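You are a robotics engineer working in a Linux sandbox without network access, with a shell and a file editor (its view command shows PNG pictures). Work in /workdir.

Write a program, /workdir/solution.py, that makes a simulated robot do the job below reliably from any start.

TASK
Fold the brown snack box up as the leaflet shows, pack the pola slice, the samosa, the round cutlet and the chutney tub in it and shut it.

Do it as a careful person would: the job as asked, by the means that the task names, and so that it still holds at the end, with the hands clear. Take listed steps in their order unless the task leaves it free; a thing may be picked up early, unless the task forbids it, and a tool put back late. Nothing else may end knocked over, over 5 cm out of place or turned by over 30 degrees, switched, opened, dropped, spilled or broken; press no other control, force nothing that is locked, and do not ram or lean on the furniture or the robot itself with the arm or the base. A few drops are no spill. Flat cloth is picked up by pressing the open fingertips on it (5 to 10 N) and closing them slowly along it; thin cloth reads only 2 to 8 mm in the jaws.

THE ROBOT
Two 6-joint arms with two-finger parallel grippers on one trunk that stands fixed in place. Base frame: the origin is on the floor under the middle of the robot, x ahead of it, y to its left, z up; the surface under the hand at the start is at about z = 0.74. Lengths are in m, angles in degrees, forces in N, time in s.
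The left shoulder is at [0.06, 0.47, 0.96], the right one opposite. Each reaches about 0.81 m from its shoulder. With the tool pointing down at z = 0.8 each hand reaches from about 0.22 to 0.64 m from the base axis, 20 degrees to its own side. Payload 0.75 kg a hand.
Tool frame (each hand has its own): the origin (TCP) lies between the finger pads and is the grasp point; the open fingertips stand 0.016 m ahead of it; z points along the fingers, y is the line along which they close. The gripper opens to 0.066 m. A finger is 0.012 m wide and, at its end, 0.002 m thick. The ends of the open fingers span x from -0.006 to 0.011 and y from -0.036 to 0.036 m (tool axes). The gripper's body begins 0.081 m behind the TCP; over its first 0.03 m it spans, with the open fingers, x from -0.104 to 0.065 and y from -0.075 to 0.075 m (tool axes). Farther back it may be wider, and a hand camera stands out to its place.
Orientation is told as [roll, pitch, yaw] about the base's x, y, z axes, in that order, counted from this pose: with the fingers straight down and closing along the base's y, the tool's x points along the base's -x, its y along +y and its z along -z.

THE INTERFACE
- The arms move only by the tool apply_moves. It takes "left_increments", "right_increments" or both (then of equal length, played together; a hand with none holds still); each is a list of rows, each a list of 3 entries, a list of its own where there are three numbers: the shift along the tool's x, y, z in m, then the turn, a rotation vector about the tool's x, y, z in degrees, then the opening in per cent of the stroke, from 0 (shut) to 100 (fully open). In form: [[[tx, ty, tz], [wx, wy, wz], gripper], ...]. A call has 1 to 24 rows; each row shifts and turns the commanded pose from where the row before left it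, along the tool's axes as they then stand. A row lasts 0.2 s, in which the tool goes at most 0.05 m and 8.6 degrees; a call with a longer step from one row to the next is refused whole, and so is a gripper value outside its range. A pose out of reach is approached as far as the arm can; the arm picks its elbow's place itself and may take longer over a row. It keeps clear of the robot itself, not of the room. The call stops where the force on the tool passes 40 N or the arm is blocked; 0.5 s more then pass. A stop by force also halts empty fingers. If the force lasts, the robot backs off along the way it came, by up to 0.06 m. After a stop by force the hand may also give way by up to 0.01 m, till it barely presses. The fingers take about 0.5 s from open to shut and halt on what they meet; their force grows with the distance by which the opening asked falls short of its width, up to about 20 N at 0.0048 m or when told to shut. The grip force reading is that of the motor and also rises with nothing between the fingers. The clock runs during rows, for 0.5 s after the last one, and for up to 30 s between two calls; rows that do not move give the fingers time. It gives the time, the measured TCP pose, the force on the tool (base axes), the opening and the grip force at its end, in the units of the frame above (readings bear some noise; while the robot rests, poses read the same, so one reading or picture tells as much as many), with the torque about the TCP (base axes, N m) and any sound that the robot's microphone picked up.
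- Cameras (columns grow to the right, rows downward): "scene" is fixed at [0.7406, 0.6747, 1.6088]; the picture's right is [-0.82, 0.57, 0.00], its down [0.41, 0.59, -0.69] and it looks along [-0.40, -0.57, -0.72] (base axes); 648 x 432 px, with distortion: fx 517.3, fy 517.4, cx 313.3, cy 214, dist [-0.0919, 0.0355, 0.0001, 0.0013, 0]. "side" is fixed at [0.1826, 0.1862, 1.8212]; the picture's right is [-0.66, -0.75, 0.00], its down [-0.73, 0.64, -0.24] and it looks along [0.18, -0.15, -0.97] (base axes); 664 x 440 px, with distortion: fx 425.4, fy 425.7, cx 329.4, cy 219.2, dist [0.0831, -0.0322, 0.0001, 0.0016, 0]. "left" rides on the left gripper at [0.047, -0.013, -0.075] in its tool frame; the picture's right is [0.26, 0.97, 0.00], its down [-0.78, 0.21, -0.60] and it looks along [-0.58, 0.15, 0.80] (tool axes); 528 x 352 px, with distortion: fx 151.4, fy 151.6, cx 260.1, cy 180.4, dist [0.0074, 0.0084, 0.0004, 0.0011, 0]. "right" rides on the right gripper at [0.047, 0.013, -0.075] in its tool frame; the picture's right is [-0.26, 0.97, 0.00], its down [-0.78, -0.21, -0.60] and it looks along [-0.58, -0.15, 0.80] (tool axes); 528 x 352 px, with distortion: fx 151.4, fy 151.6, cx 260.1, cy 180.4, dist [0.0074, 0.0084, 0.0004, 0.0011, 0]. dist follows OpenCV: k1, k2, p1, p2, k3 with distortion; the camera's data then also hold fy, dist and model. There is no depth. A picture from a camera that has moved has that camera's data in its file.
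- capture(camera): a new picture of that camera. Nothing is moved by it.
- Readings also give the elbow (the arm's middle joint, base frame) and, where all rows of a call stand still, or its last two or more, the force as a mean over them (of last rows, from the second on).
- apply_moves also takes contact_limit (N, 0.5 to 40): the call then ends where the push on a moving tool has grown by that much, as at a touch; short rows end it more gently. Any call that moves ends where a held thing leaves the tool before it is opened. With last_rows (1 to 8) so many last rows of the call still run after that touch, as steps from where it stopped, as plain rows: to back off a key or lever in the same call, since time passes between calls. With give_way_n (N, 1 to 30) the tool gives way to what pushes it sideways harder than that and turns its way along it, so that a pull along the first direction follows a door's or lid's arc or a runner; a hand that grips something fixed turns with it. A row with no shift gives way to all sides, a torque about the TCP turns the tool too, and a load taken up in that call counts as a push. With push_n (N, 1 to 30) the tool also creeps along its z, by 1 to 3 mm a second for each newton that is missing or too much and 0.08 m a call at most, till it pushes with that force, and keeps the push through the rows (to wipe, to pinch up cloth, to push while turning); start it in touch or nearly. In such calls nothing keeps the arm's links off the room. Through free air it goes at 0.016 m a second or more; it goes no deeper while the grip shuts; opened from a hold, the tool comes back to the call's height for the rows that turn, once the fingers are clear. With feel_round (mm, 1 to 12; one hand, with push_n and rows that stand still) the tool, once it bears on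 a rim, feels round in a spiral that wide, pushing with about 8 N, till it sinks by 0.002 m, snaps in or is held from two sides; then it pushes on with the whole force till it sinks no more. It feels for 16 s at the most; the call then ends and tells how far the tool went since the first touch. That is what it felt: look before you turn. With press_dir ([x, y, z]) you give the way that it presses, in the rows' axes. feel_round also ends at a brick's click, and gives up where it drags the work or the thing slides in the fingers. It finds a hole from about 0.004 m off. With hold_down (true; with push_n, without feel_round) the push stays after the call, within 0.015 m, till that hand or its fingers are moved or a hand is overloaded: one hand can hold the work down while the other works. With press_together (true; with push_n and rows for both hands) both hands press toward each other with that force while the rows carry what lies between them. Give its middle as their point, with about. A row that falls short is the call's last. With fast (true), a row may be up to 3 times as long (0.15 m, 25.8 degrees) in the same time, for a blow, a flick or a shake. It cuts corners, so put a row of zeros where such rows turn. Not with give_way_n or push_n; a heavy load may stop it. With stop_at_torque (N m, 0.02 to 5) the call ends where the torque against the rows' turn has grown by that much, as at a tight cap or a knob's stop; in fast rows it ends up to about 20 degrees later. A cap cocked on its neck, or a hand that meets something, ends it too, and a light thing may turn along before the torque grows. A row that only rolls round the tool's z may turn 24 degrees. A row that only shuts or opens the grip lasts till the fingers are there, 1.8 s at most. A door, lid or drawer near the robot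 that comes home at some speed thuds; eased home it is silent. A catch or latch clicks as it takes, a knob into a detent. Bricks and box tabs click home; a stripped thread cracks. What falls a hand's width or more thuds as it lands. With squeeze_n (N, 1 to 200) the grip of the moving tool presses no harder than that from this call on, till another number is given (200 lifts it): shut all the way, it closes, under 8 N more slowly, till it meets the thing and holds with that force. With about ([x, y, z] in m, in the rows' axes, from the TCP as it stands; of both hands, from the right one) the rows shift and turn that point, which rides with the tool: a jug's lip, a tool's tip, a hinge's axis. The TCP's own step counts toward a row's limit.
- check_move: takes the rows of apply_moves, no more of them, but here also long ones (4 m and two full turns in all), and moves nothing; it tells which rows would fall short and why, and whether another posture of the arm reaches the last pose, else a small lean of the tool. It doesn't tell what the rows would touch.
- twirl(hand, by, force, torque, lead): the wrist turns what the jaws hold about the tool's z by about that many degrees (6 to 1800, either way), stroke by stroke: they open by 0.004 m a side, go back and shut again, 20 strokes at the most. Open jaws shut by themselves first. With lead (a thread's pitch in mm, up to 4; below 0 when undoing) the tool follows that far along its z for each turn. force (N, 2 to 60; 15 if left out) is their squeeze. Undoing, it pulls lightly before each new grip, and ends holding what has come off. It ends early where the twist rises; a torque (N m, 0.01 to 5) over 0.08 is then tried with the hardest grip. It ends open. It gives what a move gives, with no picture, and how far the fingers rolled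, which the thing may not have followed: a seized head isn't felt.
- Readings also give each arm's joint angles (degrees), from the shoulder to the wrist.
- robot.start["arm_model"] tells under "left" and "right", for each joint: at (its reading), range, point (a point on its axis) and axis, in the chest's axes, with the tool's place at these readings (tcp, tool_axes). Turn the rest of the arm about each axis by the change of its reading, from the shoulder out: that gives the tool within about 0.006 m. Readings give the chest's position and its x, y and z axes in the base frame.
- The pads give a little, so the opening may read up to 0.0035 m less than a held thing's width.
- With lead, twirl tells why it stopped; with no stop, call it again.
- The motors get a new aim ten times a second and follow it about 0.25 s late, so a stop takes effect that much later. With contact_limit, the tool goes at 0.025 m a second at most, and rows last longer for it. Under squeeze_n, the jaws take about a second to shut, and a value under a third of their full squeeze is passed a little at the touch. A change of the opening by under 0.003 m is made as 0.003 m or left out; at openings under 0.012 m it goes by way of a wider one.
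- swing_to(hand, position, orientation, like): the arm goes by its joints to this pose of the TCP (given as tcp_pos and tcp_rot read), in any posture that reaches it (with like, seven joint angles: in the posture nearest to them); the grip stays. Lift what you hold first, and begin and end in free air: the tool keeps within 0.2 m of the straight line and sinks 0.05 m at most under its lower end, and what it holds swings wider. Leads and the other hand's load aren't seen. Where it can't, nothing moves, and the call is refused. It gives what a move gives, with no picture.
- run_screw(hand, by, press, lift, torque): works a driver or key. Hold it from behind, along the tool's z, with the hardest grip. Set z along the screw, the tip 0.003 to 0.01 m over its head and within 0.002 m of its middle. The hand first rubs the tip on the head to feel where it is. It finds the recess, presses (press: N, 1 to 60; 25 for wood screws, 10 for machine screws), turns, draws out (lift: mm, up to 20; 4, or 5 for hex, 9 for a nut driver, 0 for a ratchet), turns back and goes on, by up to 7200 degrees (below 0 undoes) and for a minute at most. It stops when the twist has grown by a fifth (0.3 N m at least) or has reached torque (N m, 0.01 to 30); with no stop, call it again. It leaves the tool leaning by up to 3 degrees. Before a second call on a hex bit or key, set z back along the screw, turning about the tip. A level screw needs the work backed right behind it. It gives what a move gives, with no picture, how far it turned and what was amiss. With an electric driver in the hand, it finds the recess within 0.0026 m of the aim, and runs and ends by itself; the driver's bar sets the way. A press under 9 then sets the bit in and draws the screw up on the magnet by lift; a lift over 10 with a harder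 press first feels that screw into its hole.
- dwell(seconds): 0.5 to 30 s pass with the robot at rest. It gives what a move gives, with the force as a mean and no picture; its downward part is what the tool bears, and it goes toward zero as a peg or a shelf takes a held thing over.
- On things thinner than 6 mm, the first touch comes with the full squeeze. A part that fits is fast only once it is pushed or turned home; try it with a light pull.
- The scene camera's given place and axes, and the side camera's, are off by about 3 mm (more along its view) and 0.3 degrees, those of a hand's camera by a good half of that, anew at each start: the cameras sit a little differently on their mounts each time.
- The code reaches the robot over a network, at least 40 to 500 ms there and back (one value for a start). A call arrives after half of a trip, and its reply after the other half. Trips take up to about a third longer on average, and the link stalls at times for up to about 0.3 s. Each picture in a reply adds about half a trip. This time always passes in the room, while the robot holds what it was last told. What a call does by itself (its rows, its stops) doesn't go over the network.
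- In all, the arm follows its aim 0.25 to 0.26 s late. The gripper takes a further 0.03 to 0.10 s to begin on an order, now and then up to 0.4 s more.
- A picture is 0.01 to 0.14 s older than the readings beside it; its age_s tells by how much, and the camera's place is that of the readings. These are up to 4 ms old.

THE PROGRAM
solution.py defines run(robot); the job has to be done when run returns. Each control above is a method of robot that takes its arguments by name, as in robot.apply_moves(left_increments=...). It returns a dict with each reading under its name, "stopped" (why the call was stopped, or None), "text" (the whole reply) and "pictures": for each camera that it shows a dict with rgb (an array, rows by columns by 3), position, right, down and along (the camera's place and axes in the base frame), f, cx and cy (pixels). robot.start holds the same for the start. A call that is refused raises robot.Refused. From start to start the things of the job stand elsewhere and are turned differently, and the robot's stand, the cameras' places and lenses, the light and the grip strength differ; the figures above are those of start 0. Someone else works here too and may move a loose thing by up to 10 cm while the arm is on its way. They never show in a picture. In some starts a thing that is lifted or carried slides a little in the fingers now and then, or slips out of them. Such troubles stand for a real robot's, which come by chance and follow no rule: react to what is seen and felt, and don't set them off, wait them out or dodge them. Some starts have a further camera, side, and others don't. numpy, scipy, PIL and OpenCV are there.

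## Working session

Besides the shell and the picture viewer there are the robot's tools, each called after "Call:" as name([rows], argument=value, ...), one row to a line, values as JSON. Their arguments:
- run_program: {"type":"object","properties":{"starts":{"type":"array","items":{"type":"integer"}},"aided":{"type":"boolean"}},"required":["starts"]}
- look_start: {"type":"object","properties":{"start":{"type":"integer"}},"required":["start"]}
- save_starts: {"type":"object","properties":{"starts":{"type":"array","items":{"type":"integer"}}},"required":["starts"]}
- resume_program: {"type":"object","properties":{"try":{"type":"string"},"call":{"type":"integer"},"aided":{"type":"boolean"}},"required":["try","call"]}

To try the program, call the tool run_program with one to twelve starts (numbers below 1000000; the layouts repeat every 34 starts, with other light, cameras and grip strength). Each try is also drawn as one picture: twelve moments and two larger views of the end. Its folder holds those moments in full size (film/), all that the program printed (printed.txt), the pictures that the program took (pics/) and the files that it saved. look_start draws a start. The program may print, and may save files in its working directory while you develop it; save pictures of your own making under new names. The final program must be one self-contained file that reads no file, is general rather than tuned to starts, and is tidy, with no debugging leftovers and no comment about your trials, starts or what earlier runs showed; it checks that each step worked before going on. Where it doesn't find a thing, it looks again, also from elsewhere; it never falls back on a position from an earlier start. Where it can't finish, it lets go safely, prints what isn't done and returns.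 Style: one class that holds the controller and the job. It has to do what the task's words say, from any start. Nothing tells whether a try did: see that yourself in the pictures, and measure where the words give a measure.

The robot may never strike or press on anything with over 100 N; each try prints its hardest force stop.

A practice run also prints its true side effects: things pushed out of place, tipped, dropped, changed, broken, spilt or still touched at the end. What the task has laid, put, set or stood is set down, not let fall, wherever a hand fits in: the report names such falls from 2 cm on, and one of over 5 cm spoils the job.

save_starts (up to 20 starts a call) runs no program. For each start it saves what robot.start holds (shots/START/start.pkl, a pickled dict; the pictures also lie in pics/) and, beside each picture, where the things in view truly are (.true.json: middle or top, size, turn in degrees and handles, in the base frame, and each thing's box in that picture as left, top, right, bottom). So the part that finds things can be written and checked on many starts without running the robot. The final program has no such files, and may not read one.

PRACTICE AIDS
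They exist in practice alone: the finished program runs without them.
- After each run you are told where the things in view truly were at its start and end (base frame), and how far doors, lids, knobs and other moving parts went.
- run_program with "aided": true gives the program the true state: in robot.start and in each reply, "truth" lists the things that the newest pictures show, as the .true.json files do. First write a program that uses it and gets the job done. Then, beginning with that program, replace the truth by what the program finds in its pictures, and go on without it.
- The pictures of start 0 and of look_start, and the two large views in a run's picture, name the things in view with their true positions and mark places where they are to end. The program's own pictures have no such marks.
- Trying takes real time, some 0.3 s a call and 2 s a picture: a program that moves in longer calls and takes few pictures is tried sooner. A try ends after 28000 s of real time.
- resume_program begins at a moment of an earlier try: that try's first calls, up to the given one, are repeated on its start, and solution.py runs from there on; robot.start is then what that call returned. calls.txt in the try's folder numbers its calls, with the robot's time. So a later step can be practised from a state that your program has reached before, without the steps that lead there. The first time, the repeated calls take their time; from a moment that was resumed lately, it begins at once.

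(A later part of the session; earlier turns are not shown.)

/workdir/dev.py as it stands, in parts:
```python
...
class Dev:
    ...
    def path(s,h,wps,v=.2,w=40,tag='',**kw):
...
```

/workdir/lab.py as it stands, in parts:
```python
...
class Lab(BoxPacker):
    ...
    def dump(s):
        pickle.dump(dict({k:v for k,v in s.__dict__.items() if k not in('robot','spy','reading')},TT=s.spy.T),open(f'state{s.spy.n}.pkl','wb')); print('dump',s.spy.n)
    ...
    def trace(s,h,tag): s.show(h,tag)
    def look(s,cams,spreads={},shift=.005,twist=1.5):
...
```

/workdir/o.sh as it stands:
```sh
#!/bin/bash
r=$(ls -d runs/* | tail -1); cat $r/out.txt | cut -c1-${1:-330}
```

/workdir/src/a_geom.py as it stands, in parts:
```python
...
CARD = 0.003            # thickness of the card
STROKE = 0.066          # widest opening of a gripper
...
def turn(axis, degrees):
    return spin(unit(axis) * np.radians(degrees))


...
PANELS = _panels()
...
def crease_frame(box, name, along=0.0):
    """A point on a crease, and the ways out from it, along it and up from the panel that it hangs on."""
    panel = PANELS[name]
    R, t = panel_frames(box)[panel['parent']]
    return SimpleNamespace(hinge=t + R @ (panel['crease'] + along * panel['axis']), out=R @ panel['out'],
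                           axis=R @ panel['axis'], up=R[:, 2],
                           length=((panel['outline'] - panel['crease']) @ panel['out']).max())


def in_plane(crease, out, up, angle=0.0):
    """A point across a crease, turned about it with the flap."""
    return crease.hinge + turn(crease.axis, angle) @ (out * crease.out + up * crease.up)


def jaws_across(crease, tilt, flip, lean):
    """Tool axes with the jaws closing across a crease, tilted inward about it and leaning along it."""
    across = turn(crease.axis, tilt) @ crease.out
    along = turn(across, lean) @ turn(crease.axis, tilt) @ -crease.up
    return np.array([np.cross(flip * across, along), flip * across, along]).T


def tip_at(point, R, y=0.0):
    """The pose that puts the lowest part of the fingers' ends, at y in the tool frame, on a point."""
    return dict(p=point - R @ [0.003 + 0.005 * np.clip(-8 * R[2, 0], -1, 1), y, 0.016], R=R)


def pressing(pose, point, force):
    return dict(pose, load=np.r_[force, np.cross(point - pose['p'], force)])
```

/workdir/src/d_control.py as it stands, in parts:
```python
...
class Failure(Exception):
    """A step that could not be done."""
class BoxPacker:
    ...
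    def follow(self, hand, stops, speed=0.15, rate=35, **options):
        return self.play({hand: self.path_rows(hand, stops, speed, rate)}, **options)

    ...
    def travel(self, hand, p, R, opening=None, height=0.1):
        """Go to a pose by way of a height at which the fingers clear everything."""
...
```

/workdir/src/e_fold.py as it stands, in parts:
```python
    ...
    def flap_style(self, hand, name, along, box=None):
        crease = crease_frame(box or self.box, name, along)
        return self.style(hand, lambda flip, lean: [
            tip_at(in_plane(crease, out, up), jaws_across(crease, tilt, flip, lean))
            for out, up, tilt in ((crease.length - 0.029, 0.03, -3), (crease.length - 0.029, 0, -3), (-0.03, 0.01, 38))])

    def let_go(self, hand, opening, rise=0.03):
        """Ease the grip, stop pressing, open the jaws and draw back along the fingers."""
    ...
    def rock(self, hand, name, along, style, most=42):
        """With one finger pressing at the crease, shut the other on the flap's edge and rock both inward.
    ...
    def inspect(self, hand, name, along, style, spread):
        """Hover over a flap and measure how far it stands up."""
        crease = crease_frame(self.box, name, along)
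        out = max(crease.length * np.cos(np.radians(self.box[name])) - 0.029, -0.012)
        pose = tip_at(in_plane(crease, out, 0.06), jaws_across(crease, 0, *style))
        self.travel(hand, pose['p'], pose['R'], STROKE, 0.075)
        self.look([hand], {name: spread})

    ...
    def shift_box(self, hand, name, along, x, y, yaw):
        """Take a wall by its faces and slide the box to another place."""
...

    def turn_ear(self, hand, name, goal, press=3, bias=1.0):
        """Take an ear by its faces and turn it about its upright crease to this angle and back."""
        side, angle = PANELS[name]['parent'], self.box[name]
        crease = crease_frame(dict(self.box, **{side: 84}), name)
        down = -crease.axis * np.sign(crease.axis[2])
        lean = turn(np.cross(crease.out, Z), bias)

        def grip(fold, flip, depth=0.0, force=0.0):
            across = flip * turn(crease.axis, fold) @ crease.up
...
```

```bash
cd /workdir; python3 - <<'E'
s=open('src/a_geom.py').read()
s=s.replace('''length=((panel['outline'] - panel['crease']) @ panel['out']).max())''','''length=((PANELS['inner' if name == 'top' else name]['outline'] - panel['crease'])
                                   @ panel['out']).max())''')
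open('src/a_geom.py','w').write(s)
s=open('src/e_fold.py').read()
a=s.index('    def turn_ear')
s=s[:a]+'''    def turn_ear(self, hand, name, goal):
        """Take an ear by its faces and turn it about its upright crease to this angle and back."""
        side, angle = PANELS[name]['parent'], self.box[name]
        crease = crease_frame(dict(self.box, **{side: 85}), name)
        down = -crease.axis * np.sign(crease.axis[2])
        bias = turn(np.cross(crease.out, Z), 1)

        def grip(fold, flip, lean, depth=0.0, force=0.0):
            across = turn(crease.axis, fold) @ crease.up
            along = turn(across, lean) @ down
            R = np.array([np.cross(flip * across, along), flip * across, along]).T
            point = in_plane(crease, 0.045, 0, fold) + depth * down
            if force:
                R, point = bias @ R, crease.hinge + bias @ (point - crease.hinge)
            return pressing(tip_at(point, R), crease.hinge, force * down)

        style = self.style(hand, lambda *style: [grip(fold, *style) for fold in np.linspace(angle, goal, 5)],
                           (0, 6, -6, 12, -12))
        if style is None:
            raise Failure(f'the {name} is out of reach')
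        over = grip(angle, *style, -0.04)
        self.travel(hand, over['p'], over['R'], 0.04, 0.075)
        self.follow(hand, [grip(angle, *style), dict(opening=0, rows=4)], speed=0.08, squeeze_n=200)
        self.trace(hand, f'grip {style}')
        folds = np.linspace(angle, goal, 2 + int((goal - angle) / 8))
        self.follow(hand, [grip(fold, *style, 0, 4) for fold in folds] + [dict(rows=15)], rate=45)
        self.trace(hand, 'ear')
        self.follow(hand, [grip(fold, *style, 0, 4) for fold in np.linspace(goal, goal * 0.6, 7)[1:]], rate=45)
        self.let_go(hand, 0.03, 0.04)

    def hold_down(self, hand, x, y, force):
        """Press on the base with both fingers, leaning away from the other hand, and stay there."""
        point = self.at(x, y, CARD)
        crease = crease_frame(self.box, 'near side')
        lean = 20 if hand == 'left' else -20
        poses = [tip_at(point, jaws_across(crease, 0, flip, sign * lean)) for flip in (1, -1) for sign in (1, -1)]
        pose = next(pose for pose in poses if pose['R'][1, 2] * lean < 0 and pose['R'][2, 0] < 0)
        self.travel(hand, pose['p'] + 0.01 * Z, pose['R'], 0.04)
        self.follow(hand, [pose, dict(pressing(pose, point, -force * Z), rows=3)], speed=0.04)
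        self.trace(hand, 'hold')

    def lift_front(self, hand, goal=88):
        """Take the flange by its faces and pull the front wall up with it."""
        crease = crease_frame(self.box, 'front')
        flange = self.box['front'] + self.box['top'] + self.box['inner']

        def grip(fold, direction, flip, lean, out=0.028, force=0.0):
            point = in_plane(crease, 0.048, 0, fold) + out * turn(crease.axis, direction) @ crease.out
            pose = tip_at(point, jaws_across(crease, direction - 90, flip, lean))
            return pressing(pose, point, force * turn(crease.axis, fold) @ crease.up)

        start = self.box['front']
        style = self.style(hand, lambda *style: [grip(start, flange, *style), grip(goal, 88, *style)])
        if style is None:
            raise Failure('the front wall is out of reach')
        over = grip(start, flange, *style, 0.065)
        self.travel(hand, over['p'], over['R'], 0.04, 0.09)
        self.follow(hand, [grip(start, flange, *style), dict(opening=0, rows=4)], speed=0.08, squeeze_n=200)
        self.trace(hand, f'grip {style}')
        for part in np.array_split(np.linspace(0, 1, 13)[1:], 4):
            self.follow(hand, [grip(start + t * (goal - start), flange + min(2 * t, 1) * (88 - flange), *style,
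                                    force=5 - 2 * t) for t in part], speed=0.06)
            self.trace(hand, f'lift {part[-1]:.2f}')
        self.follow(hand, [grip(fold, 90, *style) for fold in np.linspace(goal, 45, 4)[1:]], speed=0.06)
        self.trace(hand, 'back')
        self.let_go(hand, 0.04, 0.045)
        self.trace(hand, 'off')

    def roll_front(self, hand):
        """Sweep the flange over the ears with one finger, press it down and squeeze it to the front wall."""
        crease = crease_frame(self.box, 'front')

        def astride(inner, outer, height, force, flip, lean):
            point = in_plane(crease, inner, height)
            pose = tip_at(point, jaws_across(crease, 0, flip, lean), -flip * (outer - inner) / 2)
            return dict(pressing(pose, point, -force[0] * crease.out - force[1] * Z), opening=outer - inner)

        way = [(0.062, 0.128, 0.068, (0, 0)), (0.02, 0.086, 0.072, (1, 0)), (-0.024, 0.042, 0.070, (2.5, 1)),
               (-0.036, 0.030, 0.055, (2, 3)), (-0.037, 0.029, 0.042, (1, 5)), (-0.037, 0.003, 0.040, (2, 5)),
               (-0.032, 0.003, 0.026, (1, 7)), (-0.020, 0.003, 0.018, (0, 5)), (-0.010, 0.002, 0.016, (0, 3))]
        style = self.style(hand, lambda *style: [astride(*stop, *style) for stop in way])
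        if style is None:
            raise Failure('the front wall is out of reach')
        first = astride(*way[0], *style)
        self.travel(hand, first['p'], first['R'], STROKE, 0.105)
        for stop in way[1:]:
            self.follow(hand, [dict(astride(*stop, *style), rows=3)], speed=0.06)
            self.trace(hand, f'roll {stop}')
        self.follow(hand, [dict(opening=0, rows=5)])
        self.trace(hand, 'shut')
        self.let_go(hand, 0.03, 0.05)
        self.trace(hand, 'off')
'''
open('src/e_fold.py','w').write(s)
E
cat > solution.py <<'E'
import sys; sys.path.insert(0,'/workdir')
from ex import *
def run(robot):
    s=Lab(robot,'024_start3',182)
    n='far front ear'; s.turn_ear('left',n,138); s.look(['left'],{n:(0,110)}); s.dump()
    for i in range(5):
        st=s.flap_style('left','top',0); s.inspect('left','top',0,st,(0,0))
        ang=s.box['top']+s.box['inner']
        if ang>50: break
        b=s.box; s.box=dict(b,top=ang,inner=0); s.rock('left','top',0,st); s.box=b
    s.dump()
    s.shift_box('left','near side',.0,.385,.13,3); s.look(['left']); s.dump()
E
```

```text
(no output)
```

Call:
resume_program(try="024_start3", call=182, aided=true)

```text
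start 3: the program crashed; ended at 483 s after 68 calls; force stops 0; side effects: none; picture: runs/025_start3/film.png
truly, at the start (base frame, m): brown snack box middle [0.351, 0.113, 0.741], turned 0.0 degrees; pola slice middle [0.344, -0.199, 0.761], turned 71.0 degrees; brown snack box inside top [0.351, 0.115, 0.743], turned 0.0 degrees; samosa middle [0.422, -0.225, 0.759], turned 71.0 degrees; round cutlet middle [0.502, -0.253, 0.759], turned -109.0 degrees; chutney tub middle [0.58, -0.28, 0.761], turned 71.0 degrees; brown snack box front wall middle [0.35, -0.012, 0.741], turned to -0.0 degrees (shut 90.0, open 0.0); brown snack box wall top middle [0.35, -0.04, 0.741], turned to -0.0 degrees (shut 90.0, open 0.0); brown snack box left side middle [0.23, 0.114, 0.741], turned to 0.0 degrees (shut 90.0, open 0.0); brown snack box right side middle [0.471, 0.113, 0.741], turned to 0.0 degrees (shut 90.0, open 0.0); brown snack box inner wall middle [0.35, -0.067, 0.741], turned to 0.0 degrees (shut 90.0, open 0.0); brown snack box left front ear middle [0.23, -0.013, 0.741], turned to -0.0 degrees (shut 90.0, open 0.0); brown snack box right front ear middle [0.471, -0.015, 0.741], turned to -0.0 degrees (shut 90.0, open 0.0); brown snack box back wall middle [0.351, 0.239, 0.741], turned to -0.0 degrees (shut 90.0, open 0.0); small white board middle [0.462, -0.239, 0.745], turned 71.0 degrees; brown snack box left back ear middle [0.231, 0.239, 0.741], turned to 0.0 degrees (shut 90.0, open 0.0)
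truly, at the end (base frame, m): brown snack box middle [0.396, 0.254, 0.742], turned -4.0 degrees; pola slice middle [0.344, -0.199, 0.761], turned 71.0 degrees; brown snack box inside top [0.396, 0.255, 0.743], turned -4.0 degrees; samosa middle [0.422, -0.225, 0.759], turned 71.0 degrees; round cutlet middle [0.502, -0.253, 0.759], turned -109.0 degrees; chutney tub middle [0.58, -0.28, 0.761], turned 71.0 degrees; brown snack box inner wall middle [0.384, 0.088, 0.765], turned to 58.0 degrees (shut 90.0, open 0.0); brown snack box wall top middle [0.385, 0.101, 0.743], turned to 6.5 degrees (shut 90.0, open 0.0); brown snack box front wall middle [0.387, 0.128, 0.742], turned to 0.9 degrees (shut 90.0, open 0.0); brown snack box right front ear middle [0.467, 0.144, 0.774], turned to 77.3 degrees (shut 90.0, open 0.0); brown snack box left front ear middle [0.309, 0.151, 0.774], turned to 68.7 degrees (shut 90.0, open 0.0); brown snack box right side middle [0.501, 0.246, 0.764], turned to 69.2 degrees (shut 90.0, open 0.0); brown snack box left side middle [0.291, 0.261, 0.764], turned to 68.9 degrees (shut 90.0, open 0.0); snack box leaflet middle [0.667, 0.153, 0.873], turned -89.0 degrees; brown snack box right back ear middle [0.485, 0.355, 0.773], turned to 70.4 degrees (shut 90.0, open 0.0); brown snack box left back ear middle [0.323, 0.367, 0.773], turned to 69.2 degrees (shut 90.0, open 0.0)
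truly, parts that move: brown snack box front wall turns from 90 (shut) to 0 (open) degrees: -0 at the start, -0.4 to 1.1 on the way, 0.9 at the end; brown snack box wall top turns from 90 (shut) to 0 (open) degrees: -0 at the start, -0 to 20.5 on the way, 6.5 at the end; brown snack box left side turns from 90 (shut) to 0 (open) degrees: 0 at the start, 0 to 85.7 on the way, 68.9 at the end; brown snack box right side turns from 90 (shut) to 0 (open) degrees: 0 at the start, 0 to 87.5 on the way, 69.2 at the end; brown snack box inner wall turns from 90 (shut) to 0 (open) degrees: 0 at the start, -0.5 to 110.6 on the way, 58 at the end; brown snack box left front ear turns from 90 (shut) to 0 (open) degrees: -0 at the start, -0 to 136.6 on the way, 68.7 at the end; brown snack box right front ear turns from 90 (shut) to 0 (open) degrees: -0 at the start, -1.4 to 137.4 on the way, 77.3 at the end; brown snack box back wall turns from 90 (shut) to 0 (open) degrees: -0 at the start, -1.4 to 0.5 on the way, -0 at the end
Traceback (most recent call last):
  File "solution.py", line 12, in run
    s.shift_box('left','near side',.0,.385,.13,3); s.look(['left']); s.dump()
    ~~~~~~~~~~~^^^^^^^^^^^^^^^^^^^^^^^^^^^^^^^^^^
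  File "<string>", line 869, in shift_box
lab.Failure: the near side is out of reach
```

```bash
cd /workdir; ./o.sh 250 | sed -E 's/ (ns|fs|nfe|ffe|nbe|fbe)=(6[789]|7[012])\.[0-9]//g'
```

```text
184 grip (1, 12) l 99,-145,41 e -1,-3,1 F 1,-1,5 o 1.9 33 T[0.39, 0.202] 1 tilt1 fs=84.3
186 ear l 70,-66,44 e -1,0,1 F -2,1,2 o 1.9 33 T[0.393, 0.202] 1 fs=87.5 ffe=137.4
190 fit20 86 0.71 d [3.8 0.7] 0.4 ns=69/69 nfe=69/70 nbe=70/70 fs=72/70 ffe=79/78 fbe=71/71
   scan far front ear 78.0 10.0 5.0 true 78.1
dump 190
192 fit21 108 0.81 d [4.  1.1] 0.2 ns=69/69 nfe=70/70 nbe=70/70 fs=69/70 ffe=77/78 fbe=71/71
198 touch l 4,-175,18 e 1,1,-1 F -3,4,5 o 56.2 5 T[0.395, 0.201] 1 ffe=78.0
199 pinch l 4,-174,18 e 1,1,-1 F 2,-5,29 o 55.8 16 T[0.395, 0.201] 1 ffe=78.0
200 rock 8 l 4,-171,23 e 1,3,-1 F 4,-7,19 o 55.3 15 T[0.395, 0.201] 1 top=6.6 inner=6.6 ffe=78.0
201 rock 20 l 2,-166,27 e -1,3,-2 F 5,-8,18 o 49.0 15 T[0.395, 0.204] 0 top=10.8 inner=12.7 ffe=77.9
202 rock 31 l 1,-159,30 e -2,2,-1 F 6,-8,19 o 48.4 14 T[0.397, 0.207] -1 top=10.8 inner=24.6 ffe=77.9
203 rock 42 l 1,-153,32 e -2,2,-1 F 5,-7,24 o 46.9 13 T[0.397, 0.207] -1 top=7.4 inner=39.9 ffe=77.9
205 off 44 l 4,-140,48 e 1,2,1 F 3,-3,-3 o 65.8 0 T[0.397, 0.212] -1 inner=15.0 ffe=77.9
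207 fit22 90 0.75 d [3.1 1.7] 0.7 inner=15/15 ns=69/69 nfe=67/69 nbe=70/70 fs=70/69 ffe=77/78 fbe=71/71
213 touch l 4,-175,18 e 1,0,0 F -2,2,8 o 55.3 6 T[0.397, 0.209] -1 inner=15.0 ffe=77.8
214 pinch l 4,-175,18 e 1,0,1 F -1,1,23 o 55.2 12 T[0.397, 0.209] -1 inner=15.1 ffe=77.8
215 rock 8 l 3,-173,22 e 0,1,0 F 2,-4,5 o 41.5 10 T[0.396, 0.215] -1 top=3.3 inner=24.6 ffe=77.6
216 rock 20 l 0,-166,27 e -3,-3,2 F 3,-6,7 o 38.6 12 T[0.397, 0.218] -2 top=5.1 inner=34.8 ffe=77.6
217 rock 31 l 1,-160,30 e -2,-3,3 F 2,-4,10 o 38.2 13 T[0.397, 0.219] -2 top=7.6 inner=43.7 ffe=77.6
218 rock 42 l 1,-155,32 e -2,-3,4 F 1,-3,16 o 37.4 12 T[0.397, 0.219] -2 top=5.7 inner=57.3 ffe=77.6
220 off 59 l 2,-138,45 e -1,0,2 F 3,-3,-3 o 65.5 0 T[0.397, 0.229] -2 inner=25.8 ffe=77.6
   reseed
222 fit23 90 0.78 d [3.5 2. ] 0.1 inner=26/26 ns=69/69 nfe=69/69 nbe=69/70 fs=71/69 ffe=77/78 fbe=71/71
226 touch l 4,-173,17 e 1,1,0 F 2,-2,14 o 51.4 1 T[0.397, 0.227] -2 inner=25.8 ffe=77.6
227 pinch l 4,-173,17 e 1,1,0 F -1,0,26 o 50.8 12 T[0.397, 0.227] -2 inner=25.8 ffe=77.6
228 rock 8 l 4,-171,22 e 1,0,0 F 1,-4,6 o 37.0 8 T[0.397, 0.232] -2 top=2.5 inner=37.7 ffe=77.5
229 rock 20 l 2,-164,27 e -1,-3,2 F 3,-5,10 o 33.5 11 T[0.398, 0.235] -3 top=3.2 inner=50.0 ffe=77.5
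230 rock 31 l 2,-158,32 e -1,-3,6 F 1,-4,13 o 28.9 11 T[0.398, 0.235] -3 top=5.7 inner=63.2 ffe=77.5
231 rock 42 l 3,-152,32 e 0,-3,7 F -2,2,24 o 27.6 13 T[0.398, 0.235] -3 top=1.7 inner=79.8 ffe=77.5
233 off 70 l 5,-133,40 e 2,2,0 F 2,-2,-3 o 58.1 0 T[0.398, 0.248] -3 inner=39.0 ffe=77.4
   reseed
235 fit24 90 0.78 d [3.5 2.5] 0.1 inner=40/39 ns=69/69 nfe=69/69 nbe=69/69 fs=68/69 ffe=77/77 fbe=70/70
240 touch l 5,-172,17 e 2,-1,0 F -2,3,9 o 44.4 2 T[0.398, 0.246] -3 inner=38.9 ffe=77.4
241 pinch l 7,-159,18 e 4,11,1 F -4,7,30 o 13.4 12 T[0.399, 0.242] -3 top=8.2 inner=70.8 ffe=77.4
242 rock 8 l 2,-153,20 e -1,0,0 F 4,-4,6 o 7.6 7 T[0.397, 0.249] -4 top=16.7 inner=75.1 ffe=77.3
243 rock 20 l 1,-148,20 e -2,-1,1 F 4,-6,7 o 5.8 12 T[0.396, 0.25] -4 top=20.5 inner=87.5 ffe=77.3
244 rock 31 l 0,-145,20 e -3,-2,1 F 3,-4,6 o 2.4 13 T[0.396, 0.252] -4 top=16.1 inner=102.2 ffe=77.3
245 rock 42 l 1,-142,18 e -2,-3,2 F 2,-3,17 o 2.2 11 T[0.396, 0.252] -4 top=18.6 inner=110.6 ffe=77.3
246 back l 1,-155,20 e -2,-4,2 F -4,3,10 o 2.3 12 T[0.396, 0.252] -4 top=4.5 inner=79.8 ffe=77.3
248 off 130 l 1,-155,38 e -2,-2,0 F 0,0,-2 o 32.4 1 T[0.396, 0.253] -4 top=6.2 inner=58.0 ffe=77.3
250 fit25 80 0.67 d [3.  1.1] 0.6 top=6/6 inner=58/58 ns=68/69 nfe=69/69 nbe=69/69 fs=67/69 ffe=75/77 fbe=70/70
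dump 250
```

```bash
cd /workdir; ls; ls runs | tail -5; wc -l src/*.py lab.py ex.py; cat solution.py
```

```text
D.pkl
__pycache__
dev.py
ex.py
geo.py
lab.py
lp.sh
mont.py
o.sh
pics
runs
shots
solution.py
src
start0
t1.py
t10.py
t2.py
t3.py
t4.py
t5.py
t6.py
t7.py
t8.py
t9.py
tab.py
v
vis.py
021_start3
022_start3
023_start3
024_start3
025_start3
  189 src/a_geom.py
  242 src/b_vision.py
   90 src/c_arm.py
  191 src/d_control.py
  259 src/e_fold.py
   78 lab.py
  117 ex.py
 1166 total
import sys; sys.path.insert(0,'/workdir')
from ex import *
def run(robot):
    s=Lab(robot,'024_start3',182)
    n='far front ear'; s.turn_ear('left',n,138); s.look(['left'],{n:(0,110)}); s.dump()
    for i in range(5):
        st=s.flap_style('left','top',0); s.inspect('left','top',0,st,(0,0))
        ang=s.box['top']+s.box['inner']
        if ang>50: break
        b=s.box; s.box=dict(b,top=ang,inner=0); s.rock('left','top',0,st); s.box=b
    s.dump()
    s.shift_box('left','near side',.0,.385,.13,3); s.look(['left']); s.dump()
```

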